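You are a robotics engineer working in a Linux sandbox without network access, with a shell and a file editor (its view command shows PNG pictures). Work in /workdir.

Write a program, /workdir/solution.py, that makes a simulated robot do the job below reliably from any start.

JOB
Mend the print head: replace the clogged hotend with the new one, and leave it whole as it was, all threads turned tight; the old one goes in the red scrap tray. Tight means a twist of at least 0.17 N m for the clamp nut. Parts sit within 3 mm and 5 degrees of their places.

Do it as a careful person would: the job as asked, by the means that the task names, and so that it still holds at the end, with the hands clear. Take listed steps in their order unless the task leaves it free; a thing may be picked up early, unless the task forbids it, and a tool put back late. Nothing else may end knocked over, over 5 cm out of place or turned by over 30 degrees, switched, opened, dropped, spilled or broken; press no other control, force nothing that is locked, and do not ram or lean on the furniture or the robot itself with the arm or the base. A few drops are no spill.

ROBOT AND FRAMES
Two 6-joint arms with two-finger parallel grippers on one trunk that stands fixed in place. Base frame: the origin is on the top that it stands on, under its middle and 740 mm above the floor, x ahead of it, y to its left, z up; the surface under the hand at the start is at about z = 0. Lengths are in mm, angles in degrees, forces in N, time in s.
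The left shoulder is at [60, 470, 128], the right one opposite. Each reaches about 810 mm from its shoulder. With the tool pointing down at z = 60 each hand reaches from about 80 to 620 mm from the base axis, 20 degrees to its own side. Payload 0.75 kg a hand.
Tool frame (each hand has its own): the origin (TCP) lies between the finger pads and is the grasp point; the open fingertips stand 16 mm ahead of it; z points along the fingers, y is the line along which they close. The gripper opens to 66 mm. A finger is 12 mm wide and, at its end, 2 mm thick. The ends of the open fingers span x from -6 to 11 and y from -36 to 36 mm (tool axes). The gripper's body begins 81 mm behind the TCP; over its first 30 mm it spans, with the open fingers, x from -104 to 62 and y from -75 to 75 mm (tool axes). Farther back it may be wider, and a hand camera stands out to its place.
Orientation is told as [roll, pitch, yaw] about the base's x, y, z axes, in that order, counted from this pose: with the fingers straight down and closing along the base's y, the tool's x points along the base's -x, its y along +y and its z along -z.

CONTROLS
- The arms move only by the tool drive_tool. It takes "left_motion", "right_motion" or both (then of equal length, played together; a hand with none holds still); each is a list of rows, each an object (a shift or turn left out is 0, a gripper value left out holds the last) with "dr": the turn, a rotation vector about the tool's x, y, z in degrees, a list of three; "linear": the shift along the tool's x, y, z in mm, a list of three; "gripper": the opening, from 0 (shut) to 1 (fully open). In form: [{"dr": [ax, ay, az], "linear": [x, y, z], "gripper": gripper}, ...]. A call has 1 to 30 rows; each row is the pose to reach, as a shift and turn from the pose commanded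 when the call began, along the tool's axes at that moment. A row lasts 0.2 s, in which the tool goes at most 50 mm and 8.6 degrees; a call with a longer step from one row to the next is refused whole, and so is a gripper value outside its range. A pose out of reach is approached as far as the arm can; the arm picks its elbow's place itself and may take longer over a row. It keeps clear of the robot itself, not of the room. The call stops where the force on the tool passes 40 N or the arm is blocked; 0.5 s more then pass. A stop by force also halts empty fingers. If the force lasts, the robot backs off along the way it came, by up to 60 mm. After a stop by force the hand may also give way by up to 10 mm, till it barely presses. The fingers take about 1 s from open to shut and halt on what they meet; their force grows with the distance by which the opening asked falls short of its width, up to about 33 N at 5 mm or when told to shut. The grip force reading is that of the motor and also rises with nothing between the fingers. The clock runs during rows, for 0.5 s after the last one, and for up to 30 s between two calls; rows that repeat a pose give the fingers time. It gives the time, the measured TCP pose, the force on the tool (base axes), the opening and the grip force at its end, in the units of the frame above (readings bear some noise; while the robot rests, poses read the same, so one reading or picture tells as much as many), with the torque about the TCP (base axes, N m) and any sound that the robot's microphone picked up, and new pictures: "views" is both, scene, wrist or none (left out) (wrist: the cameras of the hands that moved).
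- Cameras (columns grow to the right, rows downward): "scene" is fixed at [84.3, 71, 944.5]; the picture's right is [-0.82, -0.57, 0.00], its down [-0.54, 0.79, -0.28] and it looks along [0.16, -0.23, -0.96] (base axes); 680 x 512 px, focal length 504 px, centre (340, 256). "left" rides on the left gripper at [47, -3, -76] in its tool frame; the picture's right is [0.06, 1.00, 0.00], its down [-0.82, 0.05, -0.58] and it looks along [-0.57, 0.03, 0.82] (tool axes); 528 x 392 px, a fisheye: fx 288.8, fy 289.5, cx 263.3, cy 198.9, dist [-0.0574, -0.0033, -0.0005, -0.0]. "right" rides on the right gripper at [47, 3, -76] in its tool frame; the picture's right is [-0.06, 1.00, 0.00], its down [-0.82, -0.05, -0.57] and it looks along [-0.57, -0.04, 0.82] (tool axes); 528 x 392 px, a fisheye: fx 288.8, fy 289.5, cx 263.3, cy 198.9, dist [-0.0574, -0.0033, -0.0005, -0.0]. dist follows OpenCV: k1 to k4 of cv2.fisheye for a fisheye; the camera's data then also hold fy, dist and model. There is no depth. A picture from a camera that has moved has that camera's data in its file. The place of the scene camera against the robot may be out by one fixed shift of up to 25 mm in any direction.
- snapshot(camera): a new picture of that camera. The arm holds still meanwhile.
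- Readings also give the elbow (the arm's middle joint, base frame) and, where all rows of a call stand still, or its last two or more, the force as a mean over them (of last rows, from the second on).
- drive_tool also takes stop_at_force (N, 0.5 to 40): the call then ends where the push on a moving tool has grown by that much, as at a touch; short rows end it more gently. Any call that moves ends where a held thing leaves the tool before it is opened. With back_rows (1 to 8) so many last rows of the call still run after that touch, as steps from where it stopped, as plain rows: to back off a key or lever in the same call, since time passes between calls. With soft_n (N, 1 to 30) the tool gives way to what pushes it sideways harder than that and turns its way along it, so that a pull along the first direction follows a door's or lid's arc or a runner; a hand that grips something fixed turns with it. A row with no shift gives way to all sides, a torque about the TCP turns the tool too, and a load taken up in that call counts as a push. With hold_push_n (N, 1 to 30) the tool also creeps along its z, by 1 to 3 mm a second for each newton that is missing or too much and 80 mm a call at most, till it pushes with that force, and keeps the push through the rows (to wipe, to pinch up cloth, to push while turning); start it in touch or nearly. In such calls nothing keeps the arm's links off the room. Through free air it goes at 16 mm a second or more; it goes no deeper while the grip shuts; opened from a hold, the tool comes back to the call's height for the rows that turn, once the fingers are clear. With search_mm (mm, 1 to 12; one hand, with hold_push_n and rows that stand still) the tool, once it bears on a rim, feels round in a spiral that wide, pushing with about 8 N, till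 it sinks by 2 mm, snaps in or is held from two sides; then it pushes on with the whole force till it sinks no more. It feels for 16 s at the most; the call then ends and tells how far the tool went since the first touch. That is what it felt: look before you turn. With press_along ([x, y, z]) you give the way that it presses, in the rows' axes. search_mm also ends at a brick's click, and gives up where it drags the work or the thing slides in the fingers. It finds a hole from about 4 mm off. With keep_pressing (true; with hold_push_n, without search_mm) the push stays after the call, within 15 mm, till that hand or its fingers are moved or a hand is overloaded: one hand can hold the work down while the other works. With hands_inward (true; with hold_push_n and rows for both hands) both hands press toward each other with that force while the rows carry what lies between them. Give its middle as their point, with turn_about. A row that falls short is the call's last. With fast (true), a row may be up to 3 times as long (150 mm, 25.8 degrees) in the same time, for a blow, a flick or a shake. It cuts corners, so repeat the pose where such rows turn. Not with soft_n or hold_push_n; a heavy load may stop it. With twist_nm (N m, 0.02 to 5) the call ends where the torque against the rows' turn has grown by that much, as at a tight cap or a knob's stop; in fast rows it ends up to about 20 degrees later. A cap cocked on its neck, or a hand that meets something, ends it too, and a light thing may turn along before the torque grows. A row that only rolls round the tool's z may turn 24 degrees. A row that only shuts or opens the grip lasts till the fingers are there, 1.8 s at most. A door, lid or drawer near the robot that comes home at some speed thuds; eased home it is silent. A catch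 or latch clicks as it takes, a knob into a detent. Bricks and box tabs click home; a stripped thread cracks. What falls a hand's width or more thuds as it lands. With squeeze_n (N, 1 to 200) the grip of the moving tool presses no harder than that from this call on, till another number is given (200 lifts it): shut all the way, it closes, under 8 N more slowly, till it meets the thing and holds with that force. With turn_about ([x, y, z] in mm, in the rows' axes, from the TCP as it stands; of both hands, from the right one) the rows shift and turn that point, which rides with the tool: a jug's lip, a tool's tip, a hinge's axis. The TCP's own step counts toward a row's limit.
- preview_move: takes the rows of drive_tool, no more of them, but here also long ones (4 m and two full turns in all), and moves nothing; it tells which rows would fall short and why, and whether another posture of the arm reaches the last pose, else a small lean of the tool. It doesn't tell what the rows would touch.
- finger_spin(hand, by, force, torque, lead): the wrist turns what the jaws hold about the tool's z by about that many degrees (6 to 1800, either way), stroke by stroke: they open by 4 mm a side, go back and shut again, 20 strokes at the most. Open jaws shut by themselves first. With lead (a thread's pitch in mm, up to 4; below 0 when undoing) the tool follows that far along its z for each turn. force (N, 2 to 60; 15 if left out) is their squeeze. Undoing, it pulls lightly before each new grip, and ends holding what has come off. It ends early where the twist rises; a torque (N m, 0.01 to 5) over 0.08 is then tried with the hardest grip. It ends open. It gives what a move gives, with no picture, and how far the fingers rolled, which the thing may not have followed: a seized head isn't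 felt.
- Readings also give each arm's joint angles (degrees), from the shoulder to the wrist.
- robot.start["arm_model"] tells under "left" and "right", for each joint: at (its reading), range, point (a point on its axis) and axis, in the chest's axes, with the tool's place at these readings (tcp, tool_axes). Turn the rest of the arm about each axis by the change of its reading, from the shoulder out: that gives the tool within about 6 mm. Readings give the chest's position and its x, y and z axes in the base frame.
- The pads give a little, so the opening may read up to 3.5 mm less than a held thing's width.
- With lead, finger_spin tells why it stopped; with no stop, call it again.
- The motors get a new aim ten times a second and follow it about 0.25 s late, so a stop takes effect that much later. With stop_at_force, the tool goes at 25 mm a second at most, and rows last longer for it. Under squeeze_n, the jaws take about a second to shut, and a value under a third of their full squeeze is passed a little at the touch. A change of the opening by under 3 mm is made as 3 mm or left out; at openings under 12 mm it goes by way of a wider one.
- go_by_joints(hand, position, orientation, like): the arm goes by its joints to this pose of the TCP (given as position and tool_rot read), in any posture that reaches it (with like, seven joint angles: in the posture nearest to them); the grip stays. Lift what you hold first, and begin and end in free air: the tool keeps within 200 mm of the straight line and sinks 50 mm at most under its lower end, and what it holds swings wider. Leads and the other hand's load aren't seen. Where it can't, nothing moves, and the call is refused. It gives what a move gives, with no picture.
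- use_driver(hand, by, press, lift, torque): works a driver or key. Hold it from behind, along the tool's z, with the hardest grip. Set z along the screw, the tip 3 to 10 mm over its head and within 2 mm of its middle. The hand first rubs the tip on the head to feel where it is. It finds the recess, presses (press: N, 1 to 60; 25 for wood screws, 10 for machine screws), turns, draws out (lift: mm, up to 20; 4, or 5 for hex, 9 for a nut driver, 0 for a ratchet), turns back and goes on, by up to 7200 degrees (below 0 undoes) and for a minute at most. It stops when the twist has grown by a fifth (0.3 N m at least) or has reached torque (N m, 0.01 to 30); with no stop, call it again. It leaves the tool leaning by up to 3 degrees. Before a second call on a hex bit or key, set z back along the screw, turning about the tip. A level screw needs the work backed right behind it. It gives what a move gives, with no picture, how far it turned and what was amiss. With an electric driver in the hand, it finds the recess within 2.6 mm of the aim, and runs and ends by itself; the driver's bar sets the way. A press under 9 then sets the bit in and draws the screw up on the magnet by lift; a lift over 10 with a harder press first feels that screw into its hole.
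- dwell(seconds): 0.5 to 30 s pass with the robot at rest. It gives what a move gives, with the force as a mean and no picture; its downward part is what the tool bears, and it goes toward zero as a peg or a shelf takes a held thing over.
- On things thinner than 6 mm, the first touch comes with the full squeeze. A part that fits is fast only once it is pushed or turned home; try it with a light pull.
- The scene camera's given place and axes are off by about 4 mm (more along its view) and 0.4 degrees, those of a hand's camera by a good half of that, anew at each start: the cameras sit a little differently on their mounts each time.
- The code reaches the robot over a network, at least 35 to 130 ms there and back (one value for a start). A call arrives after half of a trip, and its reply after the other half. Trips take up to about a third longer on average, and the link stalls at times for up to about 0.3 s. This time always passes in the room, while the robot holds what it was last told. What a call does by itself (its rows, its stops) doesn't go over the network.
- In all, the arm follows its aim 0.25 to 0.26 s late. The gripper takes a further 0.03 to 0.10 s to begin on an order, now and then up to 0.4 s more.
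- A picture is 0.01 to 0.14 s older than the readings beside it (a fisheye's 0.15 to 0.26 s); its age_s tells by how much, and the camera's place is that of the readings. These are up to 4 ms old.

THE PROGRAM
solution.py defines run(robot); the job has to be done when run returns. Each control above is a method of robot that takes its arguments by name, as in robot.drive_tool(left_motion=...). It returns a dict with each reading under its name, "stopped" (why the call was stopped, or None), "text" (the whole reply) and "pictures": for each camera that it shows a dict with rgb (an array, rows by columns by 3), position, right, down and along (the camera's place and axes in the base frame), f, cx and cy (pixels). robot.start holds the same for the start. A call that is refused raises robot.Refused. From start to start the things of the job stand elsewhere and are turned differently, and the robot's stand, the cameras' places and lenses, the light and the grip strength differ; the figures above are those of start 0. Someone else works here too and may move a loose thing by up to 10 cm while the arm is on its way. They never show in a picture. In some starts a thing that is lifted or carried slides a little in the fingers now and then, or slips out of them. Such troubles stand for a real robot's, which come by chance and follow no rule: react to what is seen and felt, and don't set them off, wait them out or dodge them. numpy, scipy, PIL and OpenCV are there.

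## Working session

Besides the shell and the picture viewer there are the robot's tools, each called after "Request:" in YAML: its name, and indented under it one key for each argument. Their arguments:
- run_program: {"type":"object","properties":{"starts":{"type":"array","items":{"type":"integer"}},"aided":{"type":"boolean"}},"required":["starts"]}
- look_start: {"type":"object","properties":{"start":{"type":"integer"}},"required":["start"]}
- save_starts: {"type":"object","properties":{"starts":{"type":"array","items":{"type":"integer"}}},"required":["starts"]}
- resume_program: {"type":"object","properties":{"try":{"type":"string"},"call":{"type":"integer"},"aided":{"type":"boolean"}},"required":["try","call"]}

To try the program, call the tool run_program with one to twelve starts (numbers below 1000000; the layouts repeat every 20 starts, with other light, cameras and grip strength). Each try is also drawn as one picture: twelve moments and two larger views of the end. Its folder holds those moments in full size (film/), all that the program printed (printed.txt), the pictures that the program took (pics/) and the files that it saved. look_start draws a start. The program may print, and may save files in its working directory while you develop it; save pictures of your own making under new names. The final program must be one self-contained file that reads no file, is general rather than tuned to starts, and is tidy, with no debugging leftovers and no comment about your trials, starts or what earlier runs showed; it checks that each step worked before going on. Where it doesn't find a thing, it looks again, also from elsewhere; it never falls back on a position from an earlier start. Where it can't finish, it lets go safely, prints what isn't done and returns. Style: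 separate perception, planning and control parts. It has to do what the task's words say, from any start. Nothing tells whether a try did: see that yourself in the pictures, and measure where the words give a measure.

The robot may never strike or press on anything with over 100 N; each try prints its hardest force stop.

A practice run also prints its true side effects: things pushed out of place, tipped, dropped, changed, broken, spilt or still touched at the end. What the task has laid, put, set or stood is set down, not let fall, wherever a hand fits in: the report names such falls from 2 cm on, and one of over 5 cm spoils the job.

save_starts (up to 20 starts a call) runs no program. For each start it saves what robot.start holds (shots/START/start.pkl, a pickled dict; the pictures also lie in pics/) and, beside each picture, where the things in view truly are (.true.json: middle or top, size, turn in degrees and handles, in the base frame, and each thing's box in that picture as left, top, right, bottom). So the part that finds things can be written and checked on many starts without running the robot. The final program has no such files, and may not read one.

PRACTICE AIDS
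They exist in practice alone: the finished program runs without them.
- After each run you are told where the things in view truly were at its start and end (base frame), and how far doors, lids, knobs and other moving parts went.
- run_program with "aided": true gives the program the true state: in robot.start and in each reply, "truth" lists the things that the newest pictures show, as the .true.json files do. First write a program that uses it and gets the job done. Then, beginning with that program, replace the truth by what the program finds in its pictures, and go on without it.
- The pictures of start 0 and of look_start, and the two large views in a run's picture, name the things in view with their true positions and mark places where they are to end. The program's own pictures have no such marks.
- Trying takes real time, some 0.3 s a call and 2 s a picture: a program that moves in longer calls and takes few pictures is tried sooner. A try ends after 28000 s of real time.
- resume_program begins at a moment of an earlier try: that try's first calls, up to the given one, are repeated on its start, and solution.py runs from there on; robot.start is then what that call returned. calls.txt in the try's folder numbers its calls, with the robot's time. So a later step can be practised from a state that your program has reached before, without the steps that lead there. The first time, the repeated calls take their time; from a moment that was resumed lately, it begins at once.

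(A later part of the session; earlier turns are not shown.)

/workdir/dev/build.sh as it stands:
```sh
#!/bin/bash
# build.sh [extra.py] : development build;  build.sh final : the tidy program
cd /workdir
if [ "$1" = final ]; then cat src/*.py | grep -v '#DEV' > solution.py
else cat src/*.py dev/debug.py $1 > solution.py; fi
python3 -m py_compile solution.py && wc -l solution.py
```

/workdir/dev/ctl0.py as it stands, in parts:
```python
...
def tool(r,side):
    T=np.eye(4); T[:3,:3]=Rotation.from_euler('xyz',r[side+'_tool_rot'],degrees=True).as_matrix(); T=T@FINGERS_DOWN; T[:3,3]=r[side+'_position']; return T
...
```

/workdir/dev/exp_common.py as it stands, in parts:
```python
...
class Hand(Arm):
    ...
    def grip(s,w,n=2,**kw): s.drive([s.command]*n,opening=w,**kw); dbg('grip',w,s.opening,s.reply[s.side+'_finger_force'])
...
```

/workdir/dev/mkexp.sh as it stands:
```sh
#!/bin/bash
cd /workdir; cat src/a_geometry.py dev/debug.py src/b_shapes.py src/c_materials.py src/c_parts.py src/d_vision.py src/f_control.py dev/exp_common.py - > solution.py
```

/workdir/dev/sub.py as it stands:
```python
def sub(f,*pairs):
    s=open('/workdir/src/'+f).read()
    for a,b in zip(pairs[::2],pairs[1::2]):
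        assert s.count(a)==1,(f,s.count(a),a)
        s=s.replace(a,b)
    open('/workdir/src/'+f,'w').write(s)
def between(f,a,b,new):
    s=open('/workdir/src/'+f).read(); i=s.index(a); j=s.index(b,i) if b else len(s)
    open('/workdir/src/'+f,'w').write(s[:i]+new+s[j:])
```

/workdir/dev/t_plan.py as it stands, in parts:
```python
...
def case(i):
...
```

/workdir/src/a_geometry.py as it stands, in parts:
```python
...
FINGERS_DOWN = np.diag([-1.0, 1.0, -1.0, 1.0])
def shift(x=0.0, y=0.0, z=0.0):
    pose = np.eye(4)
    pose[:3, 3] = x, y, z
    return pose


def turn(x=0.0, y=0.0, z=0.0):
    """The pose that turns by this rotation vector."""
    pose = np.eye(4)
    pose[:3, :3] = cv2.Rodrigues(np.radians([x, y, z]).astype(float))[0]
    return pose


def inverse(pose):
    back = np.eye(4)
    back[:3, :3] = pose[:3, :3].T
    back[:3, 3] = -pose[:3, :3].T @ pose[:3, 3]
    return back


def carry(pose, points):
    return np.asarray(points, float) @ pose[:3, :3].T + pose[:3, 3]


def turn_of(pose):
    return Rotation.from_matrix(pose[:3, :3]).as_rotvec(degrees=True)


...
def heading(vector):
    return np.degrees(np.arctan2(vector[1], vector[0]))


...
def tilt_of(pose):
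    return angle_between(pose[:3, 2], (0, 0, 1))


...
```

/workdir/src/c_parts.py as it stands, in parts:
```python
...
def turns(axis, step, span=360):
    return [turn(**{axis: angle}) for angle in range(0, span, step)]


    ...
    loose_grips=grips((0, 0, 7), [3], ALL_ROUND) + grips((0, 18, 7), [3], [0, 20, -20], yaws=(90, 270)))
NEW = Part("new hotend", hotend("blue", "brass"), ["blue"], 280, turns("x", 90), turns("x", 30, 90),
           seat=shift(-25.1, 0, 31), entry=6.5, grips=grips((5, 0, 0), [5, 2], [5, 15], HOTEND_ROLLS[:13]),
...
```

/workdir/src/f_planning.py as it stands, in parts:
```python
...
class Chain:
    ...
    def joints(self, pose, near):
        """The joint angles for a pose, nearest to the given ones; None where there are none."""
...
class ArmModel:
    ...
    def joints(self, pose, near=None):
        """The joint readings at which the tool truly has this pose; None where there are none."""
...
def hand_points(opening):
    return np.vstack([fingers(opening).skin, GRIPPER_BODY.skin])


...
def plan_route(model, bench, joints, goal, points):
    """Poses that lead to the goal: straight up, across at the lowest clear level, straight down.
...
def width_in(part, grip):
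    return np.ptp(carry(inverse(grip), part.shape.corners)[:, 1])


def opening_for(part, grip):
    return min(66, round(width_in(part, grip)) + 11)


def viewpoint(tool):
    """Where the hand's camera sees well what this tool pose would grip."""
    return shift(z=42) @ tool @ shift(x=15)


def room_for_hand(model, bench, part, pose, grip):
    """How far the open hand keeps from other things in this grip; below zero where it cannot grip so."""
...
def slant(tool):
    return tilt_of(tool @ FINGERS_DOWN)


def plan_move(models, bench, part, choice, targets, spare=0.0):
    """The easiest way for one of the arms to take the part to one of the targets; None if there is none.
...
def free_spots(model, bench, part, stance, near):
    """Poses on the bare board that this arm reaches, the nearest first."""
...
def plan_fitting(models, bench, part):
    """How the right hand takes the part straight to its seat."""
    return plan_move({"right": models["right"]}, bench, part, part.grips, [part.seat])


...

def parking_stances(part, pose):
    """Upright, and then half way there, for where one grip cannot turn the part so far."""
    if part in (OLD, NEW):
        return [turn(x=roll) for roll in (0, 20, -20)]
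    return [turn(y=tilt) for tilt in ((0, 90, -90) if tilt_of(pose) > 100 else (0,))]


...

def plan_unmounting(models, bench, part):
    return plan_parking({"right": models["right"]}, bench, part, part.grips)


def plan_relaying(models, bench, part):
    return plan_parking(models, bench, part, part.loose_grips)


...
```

```bash
cd /workdir && python3 - <<'E'
exec(open('dev/sub.py').read())
sub('f_planning.py',
'''    """Upright, and then half way there, for where one grip cannot turn the part so far."""''',
'''    """Upright, and then less so, for where one grip cannot turn the part all the way."""''',
"for tilt in ((0, 90, -90) if tilt_of(pose) > 100 else (0,))]","for tilt in (0, 90, -90, 180) if abs(tilt) < tilt_of(pose) + 45]")
E
dev/build.sh
cat > dev/t_chain.py <<'E'
import sys
_n=int(sys.argv[2]); _lo=int(sys.argv[4]); sys.argv[2]='0'
exec(open('/workdir/dev/t_plan.py').read())
bad=0
for i in range(_lo,_lo+_n):
    n,M,B,part,pose,stance=case(i); t=time.time()
    s=f'{i} L{n} {part.name} at {pose[:3,3].round()} yaw {heading((pose@inverse(stance))[:3,0]):.0f} stance {turn_of(stance).round()}'
    for k in range(5):
        m=plan_fitting(M,B,part) or plan_relaying(M,B,part)
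        if not m: s+=' NO MOVE'; break
        md=M[m.side]; tool=m.pose@m.grip
        s+=f' | {m.side[0]} {slant(tool):.0f}/{slant(m.target@m.grip):.0f} {m.target[:2,3]} {turn_of(m.target)[1]:.0f}'
        try:
            step='view'; q=md.joints(shift(-25,-35 if m.side=='right' else 35,110)@FINGERS_DOWN); plan_route(md,B,q,viewpoint(tool),hand_points(66))
            step='near'; plan_route(md,B,md.joints(viewpoint(tool)),tool@shift(z=-26),hand_points(opening_for(part,m.grip)))
            step='carry'; del B.poses[part]; pts=np.vstack([hand_points(round(width_in(part,m.grip))),carry(inverse(m.grip),part.shape.skin)])
            plan_route(md,B,md.joints(shift(z=25)@tool),shift(z=35)@m.target@m.grip@shift(x=25) if m.interim else shift(z=part.entry+6)@m.target@m.grip,pts)
        except Setback as e: s+=' ROUTE '+step; break
        if not m.interim: s=None; break
        B.poses[part]=m.target
    if s: bad+=1; print(s,flush=True)
print('bad',bad,'of',_n)
E
(python3 dev/t_chain.py fallen 100 0 0 > /tmp/p1.txt 2>&1 &  python3 dev/t_chain.py fallen 100 0 100 > /tmp/p2.txt 2>&1; wait); cat /tmp/p1.txt /tmp/p2.txt | sed -E 's/ +/ /g' | cut -c1-190
```

```text
1923 solution.py
0 L0 fan shroud at [127. -78. 52.] yaw -67 stance [ 0. 180. 0.] | r 45/45 [ 70. -100.] 90 | r 0/0 [ 60. -90.] 90 | r 0/0 [ 60. -90.] 90 | r 0/0 [ 60. -90.] 90 | r 0/0 [ 60. -90.] 90
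1 L1 clamp nut at [ 24. -61. 21.] yaw -86 stance [ 0. 90. 0.] | r 0/0 [ 0. -80.] 90 | r 0/0 [ 0. -80.] 90 | r 0/0 [ 0. -80.] 90 | r 0/0 [ 0. -80.] 90 | r 0/0 [ 0. -80.] 90
4 L4 hotend clamp at [ 112. -225. 23.] yaw -73 stance [ 0. 180. 0.] | r 0/0 [ 70. -180.] 180 | r 0/0 [ 70. -180.] 180 | r 0/0 [ 70. -180.] 180 | r 0/0 [ 70. -180.] 180 | r 0/0 [ 70. -180.] 1
5 L5 clamp nut at [ 81. -51. 21.] yaw 159 stance [ 0. 90. 0.] NO MOVE
6 L6 hotend clamp at [ 64. -225. 16.] yaw -168 stance [ 0. 90. 0.] | r 30/30 [ 80. -180.] 90 | r 0/0 [ 60. -180.] 90 | r 0/0 [ 60. -180.] 90 | r 0/0 [ 60. -180.] 90 | r 0/0 [ 60. -180.] 90
8 L8 hotend clamp at [ 119. -112. 23.] yaw 173 stance [ 0. 180. 0.] | r 0/0 [ 70. -180.] 180 | r 45/45 [ 20. 100.] 90 | l 0/0 [10. 90.] 90 | r 0/0 [10. 90.] 90 | r 0/0 [10. 90.] 90
15 L15 clamp nut at [-64. -51. 21.] yaw 88 stance [ 0. 90. 0.] | r 0/0 [ 0. -80.] 90 | r 0/0 [ 0. -80.] 90 | r 0/0 [ 0. -80.] 90 | r 0/0 [ 0. -80.] 90 | r 0/0 [ 0. -80.] 90
19 L19 hotend clamp at [ 68. -145. 23.] yaw -0 stance [ 0. 180. 0.] NO MOVE
20 L0 fan shroud at [105. -58. 37.] yaw 150 stance [90. 0. 0.] NO MOVE
22 L2 fan shroud at [137. -35. 52.] yaw 99 stance [ 0. 180. 0.] | r 0/0 [ 80. -90.] 180 | r 45/45 [ 70. -100.] 90 | r 0/0 [ 60. -90.] 90 | r 0/0 [ 60. -90.] 90 | r 0/0 [ 60. -90.] 90
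24 L4 clamp nut at [-32. -55. 21.] yaw -10 stance [ 0. 90. 0.] | r 0/0 [ 0. -80.] 90 | r 0/0 [ 0. -80.] 90 | r 0/0 [ 0. -80.] 90 | r 0/0 [ 0. -80.] 90 | r 0/0 [ 0. -80.] 90
26 L6 hotend clamp at [ 77. -269. 23.] yaw -37 stance [ 0. 180. 0.] | r 0/0 [ 70. -180.] 180 | r 0/0 [ 70. -180.] 180 | r 0/0 [ 70. -180.] 180 | r 0/0 [ 70. -180.] 180 | r 0/0 [ 70. -180.] 1
27 L7 hotend clamp at [ 109. -240. 23.] yaw 109 stance [ 0. 180. 0.] | r 0/0 [ 70. -180.] 180 | r 0/0 [ 70. -180.] 180 | r 0/0 [ 70. -180.] 180 | r 0/0 [ 70. -180.] 180 | r 0/0 [ 70. -180.] 
28 L8 hotend clamp at [127. -99. 23.] yaw -23 stance [ 0. 180. 0.] | r 0/0 [ 70. -180.] 180 | r 45/45 [ 20. 100.] 90 | l 0/0 [10. 90.] 90 | r 0/0 [10. 90.] 90 | r 0/0 [10. 90.] 90
32 L12 hotend clamp at [ 137. -178. 16.] yaw 74 stance [ 0. 90. 0.] NO MOVE
33 L13 fan shroud at [ 52. -108. 52.] yaw -105 stance [ 0. 180. 0.] | r 0/0 [ 80. -90.] 180 | r 45/45 [ 70. -100.] 90 | r 0/0 [ 60. -90.] 90 | r 0/0 [ 60. -90.] 90 | r 0/0 [ 60. -90.] 90
34 L14 clamp nut at [ 43. -93. 21.] yaw -37 stance [ 0. 90. 0.] NO MOVE
35 L15 clamp nut at [-58. -56. 21.] yaw -96 stance [ 0. 90. 0.] | r 0/0 [ 0. -80.] 90 | r 0/0 [ 0. -80.] 90 | r 0/0 [ 0. -80.] 90 | r 0/0 [ 0. -80.] 90 | r 0/0 [ 0. -80.] 90
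36 L16 clamp nut at [-49. -51. 23.] yaw 1 stance [ 0. 180. 0.] | r 0/0 [ 0. -80.] 180 | r 0/0 [ 0. -80.] 180 | r 0/0 [ 0. -80.] 180 | r 0/0 [ 0. -80.] 180 | r 0/0 [ 0. -80.] 180
37 L17 fan shroud at [ 42. -73. 25.] yaw 175 stance [ 0. 90. 0.] | r 15/15 [ 60. -90.] 90 | r 0/0 [ 60. -90.] 90 | r 0/0 [ 60. -90.] 90 | r 0/0 [ 60. -90.] 90 | r 0/0 [ 60. -90.] 90
40 L0 hotend clamp at [ 138. -158. 16.] yaw -105 stance [ 0. 90. 0.] NO MOVE
41 L1 hotend clamp at [ 103. -258. 23.] yaw 110 stance [ 0. 180. 0.] | r 0/0 [ 70. -180.] 180 | r 45/45 [ 20. 100.] 90 | l 0/0 [10. 90.] 90 | r 0/0 [10. 90.] 90 | r 0/0 [10. 90.] 90
43 L3 fan shroud at [-12. -91. 52.] yaw 56 stance [ 0. 180. 0.] | r 0/0 [ 80. -90.] 180 | r 45/45 [ 70. -100.] 90 | r 0/0 [ 60. -90.] 90 | r 0/0 [ 60. -90.] 90 | r 0/0 [ 60. -90.] 90
46 L6 fan shroud at [126. -88. 52.] yaw 159 stance [ 0. 180. 0.] | r 0/0 [ 80. -90.] 180 | r 45/45 [ 70. -100.] 90 | r 0/0 [ 60. -90.] 90 | r 0/0 [ 60. -90.] 90 | r 0/0 [ 60. -90.] 90
49 L9 fan shroud at [ 93. -37. 25.] yaw -12 stance [ 0. 90. 0.] | r 15/15 [ 60. -90.] 90 | r 0/0 [ 60. -90.] 90 | r 0/0 [ 60. -90.] 90 | r 0/0 [ 60. -90.] 90 | r 0/0 [ 60. -90.] 90
52 L12 hotend clamp at [ 109. -150. 23.] yaw -52 stance [ 0. 180. 0.] | r 0/0 [ 70. -180.] 180 | r 45/45 [ 20. 100.] 90 | l 0/0 [10. 90.] 90 | r 0/0 [10. 90.] 90 | r 0/0 [10. 90.] 90
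54 L14 hotend clamp at [ 107. -160. 23.] yaw 170 stance [ 0. 180. 0.] | r 0/0 [ 70. -180.] 180 | r 0/0 [ 70. -180.] 180 | r 0/0 [ 70. -180.] 180 | r 0/0 [ 70. -180.] 180 | r 0/0 [ 70. -180.]
57 L17 clamp nut at [ -71. -110. 23.] yaw 7 stance [ 0. 180. 0.] | r 0/0 [ 0. -80.] 180 | r 0/0 [ 0. -80.] 180 | r 0/0 [ 0. -80.] 180 | r 0/0 [ 0. -80.] 180 | r 0/0 [ 0. -80.] 180
58 L18 fan shroud at [110. -24. 52.] yaw -127 stance [ 0. 180. 0.] | r 0/0 [ 80. -90.] 180 | r 45/45 [ 70. -100.] 90 | r 0/0 [ 60. -90.] 90 | r 0/0 [ 60. -90.] 90 | r 0/0 [ 60. -90.] 90
61 L1 clamp nut at [ -60. -112. 21.] yaw -151 stance [ 0. 90. 0.] | r 30/30 [-20. -80.] 90 | r 0/0 [ 0. -80.] 90 | r 0/0 [ 0. -80.] 90 | r 0/0 [ 0. -80.] 90 | r 0/0 [ 0. -80.] 90
62 L2 hotend clamp at [ 57. -100. 23.] yaw -84 stance [ 0. 180. 0.] NO MOVE
63 L3 new hotend at [-163. 36. 11.] yaw 150 stance [-10. 0. 0.] | r 22/13 [-25.1 0. ] 0 ROUTE carry
65 L5 fan shroud at [ 31. -73. 37.] yaw -101 stance [90. 0. 0.] NO MOVE
66 L6 fan shroud at [101. -53. 37.] yaw 142 stance [90. 0. 0.] NO MOVE
67 L7 fan shroud at [ -3. -60. 25.] yaw -86 stance [ 0. 90. 0.] | r 0/0 [ 60. -90.] 90 | r 0/0 [ 60. -90.] 90 | r 0/0 [ 60. -90.] 90 | r 0/0 [ 60. -90.] 90 | r 0/0 [ 60. -90.] 90
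69 L9 hotend clamp at [ 47. -95. 16.] yaw -54 stance [ 0. 90. 0.] NO MOVE
70 L10 hotend clamp at [ 111. -191. 23.] yaw 10 stance [ 0. 180. 0.] | r 0/0 [ 70. -180.] 180 | r 45/45 [ 20. 100.] 90 | l 0/0 [10. 90.] 90 | r 0/0 [10. 90.] 90 | r 0/0 [10. 90.] 90
72 L12 hotend clamp at [ 74. -231. 16.] yaw 165 stance [ 0. 90. 0.] | r 0/0 [ 60. -180.] 90 | r 0/0 [ 60. -180.] 90 | r 0/0 [ 60. -180.] 90 | r 0/0 [ 60. -180.] 90 | r 0/0 [ 60. -180.] 90
73 L13 fan shroud at [118. -40. 52.] yaw 87 stance [ 0. 180. 0.] | r 45/45 [ 70. -100.] 90 | r 0/0 [ 60. -90.] 90 | r 0/0 [ 60. -90.] 90 | r 0/0 [ 60. -90.] 90 | r 0/0 [ 60. -90.] 90
74 L14 fan shroud at [ 49. -94. 37.] yaw -132 stance [90. 0. 0.] NO MOVE
81 L1 hotend clamp at [ 118. -165. 16.] yaw 155 stance [ 0. 90. 0.] | r 0/0 [ 60. -180.] 90 | r 0/0 [ 60. -180.] 90 | r 0/0 [ 60. -180.] 90 | r 0/0 [ 60. -180.] 90 | r 0/0 [ 60. -180.] 90
82 L2 hotend clamp at [ 128. -217. 23.] yaw 170 stance [ 0. 180. 0.] | r 0/0 [ 70. -180.] 180 | r 45/45 [ 20. 100.] 90 | l 0/0 [10. 90.] 90 | r 0/0 [10. 90.] 90 | r 0/0 [10. 90.] 90
86 L6 fan shroud at [ 48. -76. 52.] yaw 78 stance [ 0. 180. 0.] | r 0/0 [ 80. -90.] 180 | r 45/45 [ 70. -100.] 90 | r 0/0 [ 60. -90.] 90 | r 0/0 [ 60. -90.] 90 | r 0/0 [ 60. -90.] 90
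87 L7 fan shroud at [119. -62. 52.] yaw -41 stance [ 0. 180. 0.] | r 45/45 [ 70. -100.] 90 | r 0/0 [ 60. -90.] 90 | r 0/0 [ 60. -90.] 90 | r 0/0 [ 60. -90.] 90 | r 0/0 [ 60. -90.] 90
89 L9 fan shroud at [ 125. -129. 37.] yaw -4 stance [90. 0. 0.] NO MOVE
95 L15 fan shroud at [ 90. -33. 37.] yaw 139 stance [90. 0. 0.] NO MOVE
96 L16 clamp nut at [-55. -78. 23.] yaw 45 stance [ 0. 180. 0.] | r 0/0 [ 0. -80.] 180 | r 0/0 [ 0. -80.] 180 | r 0/0 [ 0. -80.] 180 | r 0/0 [ 0. -80.] 180 | r 0/0 [ 0. -80.] 180
97 L17 fan shroud at [125. -76. 52.] yaw 170 stance [ 0. 180. 0.] | r 45/45 [ 70. -100.] 90 | r 0/0 [ 60. -90.] 90 | r 0/0 [ 60. -90.] 90 | r 0/0 [ 60. -90.] 90 | r 0/0 [ 60. -90.] 90
bad 48 of 100
100 L0 fan shroud at [ 42. -63. 52.] yaw -157 stance [ 0. 180. 0.] | r 0/0 [ 80. -90.] 180 | r 45/45 [ 70. -100.] 90 | r 0/0 [ 60. -90.] 90 | r 0/0 [ 60. -90.] 90 | r 0/0 [ 60. -90.] 90
102 L2 hotend clamp at [ 75. -226. 23.] yaw 108 stance [ 0. 180. 0.] NO MOVE
107 L7 clamp nut at [-76. -29. 21.] yaw -120 stance [ 0. 90. 0.] | r 15/15 [ 0. -80.] 90 | r 0/0 [ 0. -80.] 90 | r 0/0 [ 0. -80.] 90 | r 0/0 [ 0. -80.] 90 | r 0/0 [ 0. -80.] 90
109 L9 hotend clamp at [ 64. -126. 16.] yaw -170 stance [ 0. 90. 0.] | r 0/0 [ 60. -180.] 90 | r 0/0 [ 60. -180.] 90 | r 0/0 [ 60. -180.] 90 | r 0/0 [ 60. -180.] 90 | r 0/0 [ 60. -180.] 90
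111 L11 clamp nut at [ 31. -69. 21.] yaw 138 stance [ 0. 90. 0.] | r 0/0 [ 0. -80.] 90 | r 0/0 [ 0. -80.] 90 | r 0/0 [ 0. -80.] 90 | r 0/0 [ 0. -80.] 90 | r 0/0 [ 0. -80.] 90
114 L14 fan shroud at [ 80. -178. 37.] yaw 128 stance [90. 0. 0.] NO MOVE
125 L5 fan shroud at [ 83. -134. 37.] yaw 60 stance [90. 0. 0.] NO MOVE
126 L6 new hotend at [-119. 42. 11.] yaw 112 stance [-19. 0. 0.] NO MOVE
127 L7 fan shroud at [ 17. -76. 37.] yaw -48 stance [90. 0. 0.] NO MOVE
130 L10 hotend clamp at [ 102. -124. 23.] yaw -33 stance [ 0. 180. 0.] | r 0/0 [ 70. -180.] 180 | r 45/45 [ 20. 100.] 90 | l 0/0 [10. 90.] 90 | r 0/0 [10. 90.] 90 | r 0/0 [10. 90.] 90
131 L11 clamp nut at [ 74. -45. 23.] yaw -71 stance [ 0. 180. 0.] | r 0/0 [ 0. -80.] 180 | r 0/0 [ 0. -80.] 180 | r 0/0 [ 0. -80.] 180 | r 0/0 [ 0. -80.] 180 | r 0/0 [ 0. -80.] 180
132 L12 hotend clamp at [ 89. -140. 16.] yaw -71 stance [ 0. 90. 0.] | r 0/0 [ 60. -180.] 90 | r 0/0 [ 60. -180.] 90 | r 0/0 [ 60. -180.] 90 | r 0/0 [ 60. -180.] 90 | r 0/0 [ 60. -180.] 90
133 L13 clamp nut at [-95. -80. 12.] yaw 90 stance [ 0. 90. 0.] NO MOVE
134 L14 fan shroud at [ 110. -101. 52.] yaw 122 stance [ 0. 180. 0.] | r 0/0 [ 80. -90.] 180 | r 45/45 [ 70. -100.] 90 | r 0/0 [ 60. -90.] 90 | r 0/0 [ 60. -90.] 90 | r 0/0 [ 60. -90.] 90
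135 L15 hotend clamp at [ 101. -130. 23.] yaw 86 stance [ 0. 180. 0.] | r 45/45 [ 30. 100.] 90 | r 0/0 [10. 90.] 90 | r 0/0 [10. 90.] 90 | r 0/0 [10. 90.] 90 | r 0/0 [10. 90.] 90
137 L17 hotend clamp at [ 61. -254. 16.] yaw 22 stance [ 0. 90. 0.] | r 0/0 [ 60. -180.] 90 | r 0/0 [ 60. -180.] 90 | r 0/0 [ 60. -180.] 90 | r 0/0 [ 60. -180.] 90 | r 0/0 [ 60. -180.] 90
139 L19 hotend clamp at [ 124. -146. 23.] yaw 75 stance [ 0. 180. 0.] | r 45/45 [ 30. 100.] 90 | r 0/0 [10. 90.] 90 | r 0/0 [10. 90.] 90 | r 0/0 [10. 90.] 90 | r 0/0 [10. 90.] 90
146 L6 clamp nut at [-77. -78. 23.] yaw -147 stance [ 0. 180. 0.] | r 0/0 [ 0. -80.] 180 | r 0/0 [ 0. -80.] 180 | r 0/0 [ 0. -80.] 180 | r 0/0 [ 0. -80.] 180 | r 0/0 [ 0. -80.] 180
148 L8 clamp nut at [ 69. -48. 21.] yaw 15 stance [ 0. 90. 0.] NO MOVE
153 L13 fan shroud at [119. -17. 25.] yaw 135 stance [ 0. 90. 0.] | r 0/0 [ 60. -90.] 90 | r 0/0 [ 60. -90.] 90 | r 0/0 [ 60. -90.] 90 | r 0/0 [ 60. -90.] 90 | r 0/0 [ 60. -90.] 90
159 L19 clamp nut at [ 35. -99. 23.] yaw 112 stance [ 0. 180. 0.] | r 0/0 [ 0. -80.] 180 | r 0/0 [ 0. -80.] 180 | r 0/0 [ 0. -80.] 180 | r 0/0 [ 0. -80.] 180 | r 0/0 [ 0. -80.] 180
164 L4 hotend clamp at [ 117. -258. 16.] yaw -156 stance [ 0. 90. 0.] | r 15/15 [ 80. -180.] -90 | r 0/0 [ 60. -180.] 90 | r 0/0 [ 60. -180.] 90 | r 0/0 [ 60. -180.] 90 | r 0/0 [ 60. -180.] 
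166 L6 clamp nut at [ 22. -52. 21.] yaw -73 stance [ 0. 90. 0.] | r 0/0 [ 0. -80.] 90 | r 0/0 [ 0. -80.] 90 | r 0/0 [ 0. -80.] 90 | r 0/0 [ 0. -80.] 90 | r 0/0 [ 0. -80.] 90
167 L7 fan shroud at [ 91. -131. 25.] yaw -26 stance [ 0. 90. 0.] | r 15/15 [ 60. -90.] 90 | r 0/0 [ 60. -90.] 90 | r 0/0 [ 60. -90.] 90 | r 0/0 [ 60. -90.] 90 | r 0/0 [ 60. -90.] 90
169 L9 fan shroud at [ 54. -109. 52.] yaw 113 stance [ 0. 180. 0.] | r 45/45 [ 70. -100.] 90 | r 0/0 [ 60. -90.] 90 | r 0/0 [ 60. -90.] 90 | r 0/0 [ 60. -90.] 90 | r 0/0 [ 60. -90.] 90
170 L10 hotend clamp at [ 105. -103. 9.] yaw -161 stance [0. 0. 0.] NO MOVE
172 L12 fan shroud at [114. -37. 37.] yaw 12 stance [90. 0. 0.] NO MOVE
173 L13 hotend clamp at [ 132. -109. 23.] yaw -66 stance [ 0. 180. 0.] NO MOVE
174 L14 hotend clamp at [ 131. -241. 23.] yaw 171 stance [ 0. 180. 0.] | r 0/0 [ 70. -180.] 180 | r 0/0 [ 70. -180.] 180 | r 0/0 [ 70. -180.] 180 | r 0/0 [ 70. -180.] 180 | r 0/0 [ 70. -180.
175 L15 fan shroud at [ 78. -145. 25.] yaw -12 stance [ 0. 90. 0.] | r 15/15 [ 60. -90.] 90 | r 0/0 [ 60. -90.] 90 | r 0/0 [ 60. -90.] 90 | r 0/0 [ 60. -90.] 90 | r 0/0 [ 60. -90.] 90
177 L17 clamp nut at [ 81. -93. 23.] yaw -2 stance [ 0. 180. 0.] | r 0/0 [ 0. -80.] 180 | r 0/0 [ 0. -80.] 180 | r 0/0 [ 0. -80.] 180 | r 0/0 [ 0. -80.] 180 | r 0/0 [ 0. -80.] 180
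181 L1 fan shroud at [ 125. -130. 52.] yaw -101 stance [ 0. 180. 0.] | r 45/45 [ 70. -100.] 90 | r 0/0 [ 60. -90.] 90 | r 0/0 [ 60. -90.] 90 | r 0/0 [ 60. -90.] 90 | r 0/0 [ 60. -90.] 90
182 L2 fan shroud at [ 83. -145. 25.] yaw -58 stance [ 0. 90. 0.] | r 0/0 [ 60. -90.] 90 | r 0/0 [ 60. -90.] 90 | r 0/0 [ 60. -90.] 90 | r 0/0 [ 60. -90.] 90 | r 0/0 [ 60. -90.] 90
183 L3 new hotend at [-134. 5. 11.] yaw -96 stance [33. 0. 0.] | r 17/16 [ 0. 70.] 0 ROUTE carry
185 L5 clamp nut at [ -35. -104. 21.] yaw -130 stance [ 0. 90. 0.] | r 15/15 [ 0. -80.] 90 | r 0/0 [ 0. -80.] 90 | r 0/0 [ 0. -80.] 90 | r 0/0 [ 0. -80.] 90 | r 0/0 [ 0. -80.] 90
186 L6 clamp nut at [ -85. -116. 12.] yaw -118 stance [ 0. 90. 0.] NO MOVE
187 L7 fan shroud at [117. -48. 52.] yaw 132 stance [ 0. 180. 0.] | r 45/45 [ 70. -100.] 90 | r 0/0 [ 60. -90.] 90 | r 0/0 [ 60. -90.] 90 | r 0/0 [ 60. -90.] 90 | r 0/0 [ 60. -90.] 90
188 L8 hotend clamp at [ 132. -159. 23.] yaw -125 stance [ 0. 180. 0.] | r 45/45 [ 20. 100.] 90 | l 0/0 [10. 90.] 90 | r 0/0 [10. 90.] 90 | r 0/0 [10. 90.] 90 | r 0/0 [10. 90.] 90
192 L12 hotend clamp at [ 121. -106. 23.] yaw -71 stance [ 0. 180. 0.] NO MOVE
194 L14 fan shroud at [110. -26. 52.] yaw 178 stance [ 0. 180. 0.] | r 0/0 [ 80. -90.] 180 | r 45/45 [ 70. -100.] 90 | r 0/0 [ 60. -90.] 90 | r 0/0 [ 60. -90.] 90 | r 0/0 [ 60. -90.] 90
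199 L19 hotend clamp at [ 103. -190. 16.] yaw 68 stance [ 0. 90. 0.] | r 0/0 [ 60. -180.] 90 | r 0/0 [ 60. -180.] 90 | r 0/0 [ 60. -180.] 90 | r 0/0 [ 60. -180.] 90 | r 0/0 [ 60. -180.] 90
bad 41 of 100
```

```bash
cd /workdir && python3 - <<'E'
exec(open('dev/sub.py').read())
sub('c_parts.py','turns("x", 90), turns("x", 30, 90),','turns("x", 90), [turn(x=roll) for roll in (0, 25, -25)],')
between('f_planning.py','def parking_stances','def plan_unmounting','''def can_be_tipped(models, bench, part, pose):
    """Whether a part that lies so can be gripped for a quarter turn toward upright."""
    return any(room_for_hand(model, bench, part, pose @ twin, grip) > 10
               for grip, twin, model in product(part.loose_grips, part.twins, models.values())
               if slant(grip) < tilt_of(pose) - 42 and slant(pose @ twin @ grip) < 46)


def plan_parking(models, bench, part, choice):
    """How a hand stands the part on a free spot: upright if one grip allows it, else ready to be tipped further."""
    pose = bench.poses[part]
    stances = [stance for stance in part.stances if tilt_of(stance) < tilt_of(pose) + 45]
    for stance, yaw in product(stances, (0, 45, -45, 90, -90, 135, -135, 180)):
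        spots = free_spots(models["right"], bench, part, turn(z=yaw) @ stance, (0, 80 if pose[1, 3] > 45 else -80))
        spots = [spot for spot in spots if tilt_of(stance) < 45 or can_be_tipped(models, bench, part, spot)]
        move = spots and plan_move(models, bench, part, choice, spots, spare=10.0)
        if move:
            return replace(move, interim=True)
    return None


''')
s=open('dev/t_chain.py').read().replace("if s: bad+=1; print(s,flush=True)","T.append(time.time()-t); K.append(k)\n    if s: bad+=1; print(s,'%.0fs'%T[-1],flush=True)").replace("bad=0","bad=0; T=[]; K=[]").replace("'of',_n)","'of',_n,np.sort(T)[-5:],np.bincount(K))")
open('dev/t_chain.py','w').write(s)
E
(python3 dev/t_chain.py fallen 60 0 0 > /tmp/p1.txt 2>&1 &  python3 dev/t_chain.py fallen 60 0 100 > /tmp/p2.txt 2>&1; wait); cat /tmp/p1.txt /tmp/p2.txt | sed -E 's/ +/ /g' | cut -c1-170 | tail -40
```

```text
Still running in the background as job /tmp/bash_jobs.1000/20457186e4e7 (pid 6901).
```

```bash
cat /tmp/p1.txt /tmp/p2.txt | sed -E 's/ +/ /g' | cut -c1-170 | tail -40
```

```text
5 L5 clamp nut at [ 81. -51. 21.] yaw 159 stance [ 0. 90. 0.] NO MOVE 28s
8 L8 hotend clamp at [ 119. -112. 23.] yaw 173 stance [ 0. 180. 0.] | r 15/15 [ 30. 100.] 180 | l 0/0 [ 30. 100.] 180 | l 0/0 [ 30. 100.] 180 | l 0/0 [ 30. 100.] 180 | l 
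19 L19 hotend clamp at [ 68. -145. 23.] yaw -0 stance [ 0. 180. 0.] NO MOVE 45s
102 L2 hotend clamp at [ 75. -226. 23.] yaw 108 stance [ 0. 180. 0.] NO MOVE 59s
114 L14 fan shroud at [ 80. -178. 37.] yaw 128 stance [90. 0. 0.] NO MOVE 42s
126 L6 new hotend at [-119. 42. 11.] yaw 112 stance [-19. 0. 0.] NO MOVE 48s
130 L10 hotend clamp at [ 102. -124. 23.] yaw -33 stance [ 0. 180. 0.] | r 15/15 [ 30. 100.] 180 | l 0/0 [ 30. 100.] 180 | l 0/0 [ 30. 100.] 180 | l 0/0 [ 30. 100.] 180 |
```

```bash
cd /workdir && kill -- -$(cat /tmp/bash_jobs.1000/20457186e4e7/pid); python3 - <<'E'
exec(open('dev/sub.py').read())
between('f_planning.py','def can_be_tipped','def plan_parking','''def tipping_spots(models, bench, part, stance, spots):
    """Those spots where the part, in this stance, can be gripped for a quarter turn toward upright."""
    nearer = [other for other in part.stances if tilt_of(other) < tilt_of(stance) - 45]
    holds = [(model, twin, grip) for model, twin, grip in product(models.values(), part.twins, part.loose_grips)
             if slant(stance @ twin @ grip) < 46 and any(slant(other @ grip) < 46 for other in nearer)]
    return [spot for spot in spots
            if not nearer or any(room_for_hand(model, bench, part, spot @ twin, grip) > 10 for model, twin, grip in holds)]


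''')
between('f_planning.py','    stances = [stance for stance in part.stances if','        move = spots and','''    stances = [turn(z=yaw) @ stance for stance in part.stances if tilt_of(stance) < tilt_of(pose) + 45
               for yaw in (0, 45, -45, 90, -90, 135, -135, 180)]
    for stance in stances:
        spots = free_spots(models["right"], bench, part, stance, (0, 80 if pose[1, 3] > 45 else -80))
        spots = tipping_spots(models, bench, part, stance, spots)
''')
E
dev/build.sh; (python3 dev/t_chain.py fallen 100 0 0 > /tmp/p1.txt 2>&1 &) ; python3 dev/t_plan.py new 40 1 | tail -4
```

```text
1929 solution.py
15 L15 new hotend at [  2. 194.  20.] yaw 132 stance [-28.   0.   0.] 0.1s right direct slant 7/24 room 0.4
34 L14 new hotend at [-23. 202.  20.] yaw 9 stance [1. 0. 0.] 0.2s right direct slant 15/15 room 0.2
35 L15 new hotend at [  4. 195.  20.] yaw 133 stance [-6.  0.  0.] 0.2s right direct slant 8/5 room 0.1
bad 0 of 40 {('right', True): 6, ('right', False): 25, ('left', True): 9}
```

Request:
run_program:
  starts: [29,32,40,43,50,59,74,95]

```text
start 29: the program ran to its end; ended at 984 s after 743 calls; force stops 0; side effects: none; picture: runs/030_start29/film.png
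truly, at the start (base frame, mm): new hotend middle [189.0, 210.0, 20.0], turned -33.0 degrees; hotend clamp middle [240.0, -5.0, 38.0], turned -90.0 degrees; clamp nut middle [240.0, -23.0, 52.0], turned -90.0 degrees; fan shroud middle [209.0, -5.0, 37.0], turned -90.0 degrees; clogged hotend middle [215.0, -5.0, 31.0], turned -90.0 degrees; red scrap tray top [230.0, -195.0, 13.0], turned -90.0 degrees; print head leaflet middle [493.0, -216.0, 133.0], turned -90.0 degrees; red scrap tray middle [230.0, -195.0, 20.0], turned -90.0 degrees; print head carriage middle [247.0, -5.0, 30.0], turned -90.0 degrees; repair kit board middle [270.0, -5.0, 8.0], turned -90.0 degrees; yellow towel middle [325.0, 489.0, 25.0], its own corners [[355.0, 589.0, 8.0], [255.0, 508.0, 1.0], [299.0, 368.0, 3.0], [374.0, 536.0, 15.0]], 20% lying open
truly, at the end (base frame, mm): new hotend middle [214.0, -6.0, 31.0], turned -89.0 degrees; hotend clamp middle [239.0, -7.0, 38.0], turned -89.0 degrees; clamp nut middle [239.0, -24.0, 52.0], turned 36.0 degrees; fan shroud middle [208.0, -6.0, 37.0], turned -90.0 degrees; clogged hotend middle [228.0, -193.0, 24.0], turned -90.0 degrees; red scrap tray top [227.0, -192.0, 13.0], turned -92.0 degrees; yellow towel middle [325.0, 489.0, 25.0], its own corners [[355.0, 589.0, 8.0], [255.0, 508.0, 1.0], [299.0, 368.0, 3.0], [374.0, 536.0, 15.0]], 20% lying open; red scrap tray middle [227.0, -192.0, 20.0], turned -92.0 degrees; print head leaflet middle [493.0, -216.0, 133.0], turned -90.0 degrees
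Setback: the scrap tray is not where it was seen.
Setback: the right arm was stopped: stopped in row 2 (right hand): the held thing left the tool; the commanded pose is now the measured one.
The print head is mended.

start 32: the program ran to its end; ended at 966 s after 726 calls; force stops 0; side effects: none; picture: runs/030_start32/film.png
truly, at the start (base frame, mm): new hotend middle [198.0, 102.0, 11.0], turned -1.0 degrees; hotend clamp middle [290.0, -55.0, 38.0], turned -90.0 degrees; clamp nut middle [290.0, -73.0, 52.0], turned -90.0 degrees; fan shroud middle [259.0, -55.0, 37.0], turned -90.0 degrees; clogged hotend middle [265.0, -55.0, 31.0], turned -90.0 degrees; red scrap tray top [280.0, -245.0, 13.0], turned -90.0 degrees; print head carriage middle [297.0, -55.0, 30.0], turned -90.0 degrees; repair kit board middle [320.0, -55.0, 8.0], turned -90.0 degrees; red scrap tray middle [280.0, -245.0, 20.0], turned -90.0 degrees; print head leaflet middle [550.0, -257.0, 133.0], turned -90.0 degrees; yellow towel middle [375.0, 439.0, 25.0], its own corners [[405.0, 539.0, 8.0], [305.0, 458.0, 1.0], [349.0, 318.0, 3.0], [424.0, 486.0, 15.0]], 20% lying open
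truly, at the end (base frame, mm): new hotend middle [264.0, -55.0, 31.0], turned -91.0 degrees; hotend clamp middle [289.0, -56.0, 38.0], turned -90.0 degrees; clamp nut middle [289.0, -74.0, 52.0], turned 53.0 degrees; fan shroud middle [258.0, -56.0, 37.0], turned -90.0 degrees; clogged hotend middle [281.0, -250.0, 24.0], turned -89.0 degrees; red scrap tray top [280.0, -245.0, 13.0], turned -90.0 degrees; yellow towel middle [375.0, 439.0, 25.0], its own corners [[405.0, 539.0, 8.0], [305.0, 458.0, 1.0], [349.0, 318.0, 3.0], [424.0, 486.0, 15.0]], 20% lying open; red scrap tray middle [280.0, -245.0, 20.0], turned -90.0 degrees; print head leaflet middle [550.0, -257.0, 133.0], turned -90.0 degrees
The print head is mended.

start 40: the program ran to its end; ended at 991 s after 705 calls; force stops 0; side effects: none; picture: runs/030_start40/film.png
truly, at the start (base frame, mm): new hotend middle [177.0, 72.0, 11.0], turned -19.0 degrees; hotend clamp middle [290.0, -55.0, 38.0], turned -90.0 degrees; clamp nut middle [290.0, -73.0, 52.0], turned -90.0 degrees; fan shroud middle [259.0, -55.0, 37.0], turned -90.0 degrees; clogged hotend middle [265.0, -55.0, 31.0], turned -90.0 degrees; red scrap tray top [280.0, -245.0, 13.0], turned -90.0 degrees; print head carriage middle [297.0, -55.0, 30.0], turned -90.0 degrees; repair kit board middle [320.0, -55.0, 8.0], turned -90.0 degrees; red scrap tray middle [280.0, -245.0, 20.0], turned -90.0 degrees; print head leaflet middle [564.0, -241.0, 133.0], turned -95.0 degrees; yellow towel middle [375.0, 439.0, 25.0], its own corners [[405.0, 539.0, 8.0], [305.0, 458.0, 1.0], [349.0, 318.0, 3.0], [424.0, 486.0, 15.0]], 20% lying open
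truly, at the end (base frame, mm): new hotend middle [264.0, -56.0, 31.0], turned -91.0 degrees; hotend clamp middle [289.0, -56.0, 38.0], turned -90.0 degrees; clamp nut middle [289.0, -73.0, 52.0], turned 47.0 degrees; fan shroud middle [258.0, -56.0, 37.0], turned -90.0 degrees; clogged hotend middle [280.0, -242.0, 24.0], turned -90.0 degrees; red scrap tray top [279.0, -245.0, 13.0], turned -90.0 degrees; yellow towel middle [375.0, 439.0, 25.0], its own corners [[405.0, 539.0, 8.0], [305.0, 458.0, 1.0], [349.0, 318.0, 3.0], [424.0, 486.0, 15.0]], 20% lying open; red scrap tray middle [279.0, -245.0, 20.0], turned -90.0 degrees; print head leaflet middle [564.0, -241.0, 133.0], turned -95.0 degrees
Setback: the right hand met something.
Setback: there is no clear way for the hand.
Setback: there is no clear way for the hand.
Setback: there is no clear way for the hand.
The print head is mended.

start 43: the program ran to its end; ended at 3 s after 3 calls; force stops 0; side effects: none; picture: runs/030_start43/film.png
truly, at the start (base frame, mm): new hotend middle [147.0, -16.0, 14.0], turned 95.0 degrees; hotend clamp middle [240.0, -105.0, 38.0], turned -90.0 degrees; clamp nut middle [240.0, -123.0, 52.0], turned -90.0 degrees; fan shroud middle [209.0, -105.0, 37.0], turned -90.0 degrees; clogged hotend middle [215.0, -105.0, 31.0], turned -90.0 degrees; red scrap tray top [230.0, -295.0, 13.0], turned -90.0 degrees; print head carriage middle [247.0, -105.0, 30.0], turned -90.0 degrees; repair kit board middle [270.0, -105.0, 8.0], turned -90.0 degrees; red scrap tray middle [230.0, -295.0, 20.0], turned -90.0 degrees; print head leaflet middle [551.0, -250.0, 133.0], turned -90.0 degrees; yellow towel middle [325.0, 389.0, 25.0], its own corners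 [[355.0, 489.0, 8.0], [255.0, 408.0, 1.0], [299.0, 268.0, 3.0], [374.0, 436.0, 15.0]], 20% lying open
truly, at the end (base frame, mm): new hotend middle [147.0, -16.0, 14.0], turned 95.0 degrees; hotend clamp middle [240.0, -105.0, 38.0], turned -90.0 degrees; clamp nut middle [240.0, -123.0, 52.0], turned -90.0 degrees; fan shroud middle [209.0, -105.0, 37.0], turned -90.0 degrees; clogged hotend middle [215.0, -105.0, 31.0], turned -90.0 degrees; red scrap tray top [230.0, -295.0, 13.0], turned -90.0 degrees; print head carriage middle [247.0, -105.0, 30.0], turned -90.0 degrees; repair kit board middle [270.0, -105.0, 8.0], turned -90.0 degrees; red scrap tray middle [230.0, -295.0, 20.0], turned -90.0 degrees; print head leaflet middle [551.0, -250.0, 133.0], turned -90.0 degrees; yellow towel middle [325.0, 389.0, 25.0], its own corners [[355.0, 489.0, 8.0], [255.0, 408.0, 1.0], [299.0, 268.0, 3.0], [374.0, 436.0, 15.0]], 20% lying open
Setback: a pose is out of the left arm's reach.
Setback: a pose is out of the left arm's reach.
Setback: a pose is out of the left arm's reach.
Setback: a pose is out of the left arm's reach.
Setback: a pose is out of the left arm's reach.
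Setback: a pose is out of the left arm's reach.
Setback: a pose is out of the left arm's reach.
Setback: a pose is out of the left arm's reach.
Setback: a pose is out of the left arm's reach.
Setback: a pose is out of the left arm's reach.
Setback: a pose is out of the left arm's reach.
Setback: a pose is out of the left arm's reach.
Setback: a pose is out of the left arm's reach.
Setback: a pose is out of the left arm's reach.
Setback: a pose is out of the left arm's reach.
Not done: take off the fan shroud, take off the clamp nut, take off the hotend clamp, scrap the clogged hotend, fit the new hotend, fit the hotend clamp, fit the clamp nut, fit the fan shroud.

start 50: the program ran to its end; ended at 809 s after 621 calls; force stops 0; side effects: none; picture: runs/030_start50/film.png
truly, at the start (base frame, mm): new hotend middle [258.0, 122.0, 20.0], turned 66.0 degrees; hotend clamp middle [290.0, -55.0, 38.0], turned -90.0 degrees; clamp nut middle [290.0, -73.0, 52.0], turned -90.0 degrees; fan shroud middle [259.0, -55.0, 37.0], turned -90.0 degrees; clogged hotend middle [265.0, -55.0, 31.0], turned -90.0 degrees; red scrap tray top [280.0, -245.0, 13.0], turned -90.0 degrees; print head carriage middle [297.0, -55.0, 30.0], turned -90.0 degrees; repair kit board middle [320.0, -55.0, 8.0], turned -90.0 degrees; red scrap tray middle [280.0, -245.0, 20.0], turned -90.0 degrees; print head leaflet middle [576.0, -227.0, 133.0], turned -94.0 degrees; yellow towel middle [375.0, 439.0, 25.0], its own corners [[405.0, 539.0, 8.0], [305.0, 458.0, 1.0], [349.0, 318.0, 3.0], [424.0, 486.0, 15.0]], 20% lying open
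truly, at the end (base frame, mm): new hotend middle [265.0, -53.0, 31.0], turned -89.0 degrees; hotend clamp middle [290.0, -53.0, 38.0], turned -89.0 degrees; clamp nut middle [290.0, -71.0, 52.0], turned 54.0 degrees; fan shroud middle [259.0, -53.0, 37.0], turned -90.0 degrees; clogged hotend middle [281.0, -243.0, 24.0], turned -89.0 degrees; red scrap tray top [281.0, -242.0, 13.0], turned -90.0 degrees; yellow towel middle [375.0, 439.0, 25.0], its own corners [[405.0, 539.0, 8.0], [305.0, 458.0, 1.0], [349.0, 318.0, 3.0], [424.0, 486.0, 15.0]], 20% lying open; red scrap tray middle [281.0, -242.0, 20.0], turned -90.0 degrees; print head leaflet middle [576.0, -227.0, 133.0], turned -94.0 degrees
Setback: the right hand met something.
The print head is mended.

start 59: the program ran to its end; ended at 713 s after 525 calls; force stops 0; side effects: none; picture: runs/030_start59/film.png
truly, at the start (base frame, mm): new hotend middle [85.0, 30.0, 11.0], turned 6.0 degrees; hotend clamp middle [240.0, -105.0, 38.0], turned -90.0 degrees; clamp nut middle [240.0, -123.0, 52.0], turned -90.0 degrees; fan shroud middle [209.0, -105.0, 37.0], turned -90.0 degrees; clogged hotend middle [215.0, -105.0, 31.0], turned -90.0 degrees; red scrap tray top [230.0, -295.0, 13.0], turned -90.0 degrees; yellow towel middle [325.0, 389.0, 25.0], its own corners [[355.0, 489.0, 8.0], [255.0, 408.0, 1.0], [299.0, 268.0, 3.0], [374.0, 436.0, 15.0]], 20% lying open; red scrap tray middle [230.0, -295.0, 20.0], turned -90.0 degrees; print head leaflet middle [549.0, -210.0, 133.0], turned -85.0 degrees; print head carriage middle [247.0, -105.0, 30.0], turned -90.0 degrees; repair kit board middle [270.0, -105.0, 8.0], turned -90.0 degrees
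truly, at the end (base frame, mm): new hotend middle [213.0, -108.0, 31.0], turned -89.0 degrees; hotend clamp middle [239.0, -107.0, 38.0], turned -90.0 degrees; clamp nut middle [238.0, -125.0, 52.0], turned 32.0 degrees; fan shroud middle [207.0, -107.0, 37.0], turned -90.0 degrees; clogged hotend middle [230.0, -301.0, 24.0], turned -89.0 degrees; red scrap tray top [229.0, -297.0, 13.0], turned -90.0 degrees; yellow towel middle [325.0, 389.0, 25.0], its own corners [[355.0, 489.0, 8.0], [255.0, 408.0, 1.0], [299.0, 268.0, 3.0], [374.0, 436.0, 15.0]], 20% lying open; red scrap tray middle [229.0, -297.0, 20.0], turned -90.0 degrees; print head leaflet middle [549.0, -210.0, 133.0], turned -85.0 degrees; print head carriage middle [246.0, -107.0, 30.0], turned -90.0 degrees; repair kit board middle [269.0, -107.0, 8.0], turned -90.0 degrees
The print head is mended.

start 74: the program ran to its end; ended at 754 s after 557 calls; force stops 0; side effects: none; picture: runs/030_start74/film.png
truly, at the start (base frame, mm): new hotend middle [217.0, 94.0, 24.0], turned -85.0 degrees; hotend clamp middle [240.0, -105.0, 38.0], turned -90.0 degrees; clamp nut middle [240.0, -123.0, 52.0], turned -90.0 degrees; fan shroud middle [209.0, -105.0, 37.0], turned -90.0 degrees; clogged hotend middle [215.0, -105.0, 31.0], turned -90.0 degrees; red scrap tray top [230.0, -295.0, 13.0], turned -90.0 degrees; print head carriage middle [247.0, -105.0, 30.0], turned -90.0 degrees; repair kit board middle [270.0, -105.0, 8.0], turned -90.0 degrees; print head leaflet middle [546.0, -222.0, 133.0], turned -86.0 degrees; red scrap tray middle [230.0, -295.0, 20.0], turned -90.0 degrees; yellow towel middle [325.0, 389.0, 25.0], its own corners [[355.0, 489.0, 8.0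], [255.0, 408.0, 1.0], [299.0, 268.0, 3.0], [374.0, 436.0, 15.0]], 20% lying open
truly, at the end (base frame, mm): new hotend middle [215.0, -105.0, 31.0], turned -90.0 degrees; hotend clamp middle [240.0, -105.0, 38.0], turned -90.0 degrees; clamp nut middle [240.0, -123.0, 52.0], turned 32.0 degrees; fan shroud middle [209.0, -105.0, 37.0], turned -90.0 degrees; clogged hotend middle [231.0, -298.0, 24.0], turned -90.0 degrees; red scrap tray top [230.0, -294.0, 13.0], turned -90.0 degrees; yellow towel middle [325.0, 389.0, 25.0], its own corners [[355.0, 489.0, 8.0], [255.0, 408.0, 1.0], [299.0, 268.0, 3.0], [374.0, 436.0, 15.0]], 20% lying open; red scrap tray middle [230.0, -294.0, 20.0], turned -90.0 degrees; print head leaflet middle [546.0, -222.0, 133.0], turned -86.0 degrees; print head carriage middle [247.0, -105.0, 30.0], turned -90.0 degrees; repair kit board middle [270.0, -104.0, 8.0], turned -90.0 degrees
The print head is mended.

start 95: the program ran to its end; ended at 892 s after 677 calls; force stops 0; side effects: none; picture: runs/030_start95/film.png
truly, at the start (base frame, mm): new hotend middle [241.0, 90.0, 22.0], turned 40.0 degrees; hotend clamp middle [240.0, -105.0, 38.0], turned -90.0 degrees; clamp nut middle [240.0, -123.0, 52.0], turned -90.0 degrees; fan shroud middle [209.0, -105.0, 37.0], turned -90.0 degrees; clogged hotend middle [215.0, -105.0, 31.0], turned -90.0 degrees; red scrap tray top [230.0, -295.0, 13.0], turned -90.0 degrees; print head carriage middle [247.0, -105.0, 30.0], turned -90.0 degrees; repair kit board middle [270.0, -105.0, 8.0], turned -90.0 degrees; red scrap tray middle [230.0, -295.0, 20.0], turned -90.0 degrees; print head leaflet middle [537.0, -227.0, 133.0], turned -90.0 degrees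; yellow towel middle [325.0, 389.0, 25.0], its own corners [[355.0, 489.0, 8.0], [255.0, 408.0, 1.0], [299.0, 268.0, 3.0], [374.0, 436.0, 15.0]], 20% lying open
truly, at the end (base frame, mm): new hotend middle [214.0, -106.0, 31.0], turned -89.0 degrees; hotend clamp middle [238.0, -106.0, 38.0], turned -90.0 degrees; clamp nut middle [239.0, -124.0, 52.0], turned 33.0 degrees; fan shroud middle [208.0, -106.0, 37.0], turned -90.0 degrees; clogged hotend middle [231.0, -296.0, 24.0], turned -89.0 degrees; red scrap tray top [230.0, -295.0, 13.0], turned -90.0 degrees; yellow towel middle [325.0, 389.0, 25.0], its own corners [[355.0, 489.0, 8.0], [255.0, 408.0, 1.0], [299.0, 268.0, 3.0], [374.0, 436.0, 15.0]], 20% lying open; red scrap tray middle [230.0, -295.0, 20.0], turned -90.0 degrees; print head leaflet middle [537.0, -227.0, 133.0], turned -90.0 degrees; print head carriage middle [246.0, -106.0, 30.0], turned -90.0 degrees; repair kit board middle [269.0, -105.0, 8.0], turned -90.0 degrees
The print head is mended.
```

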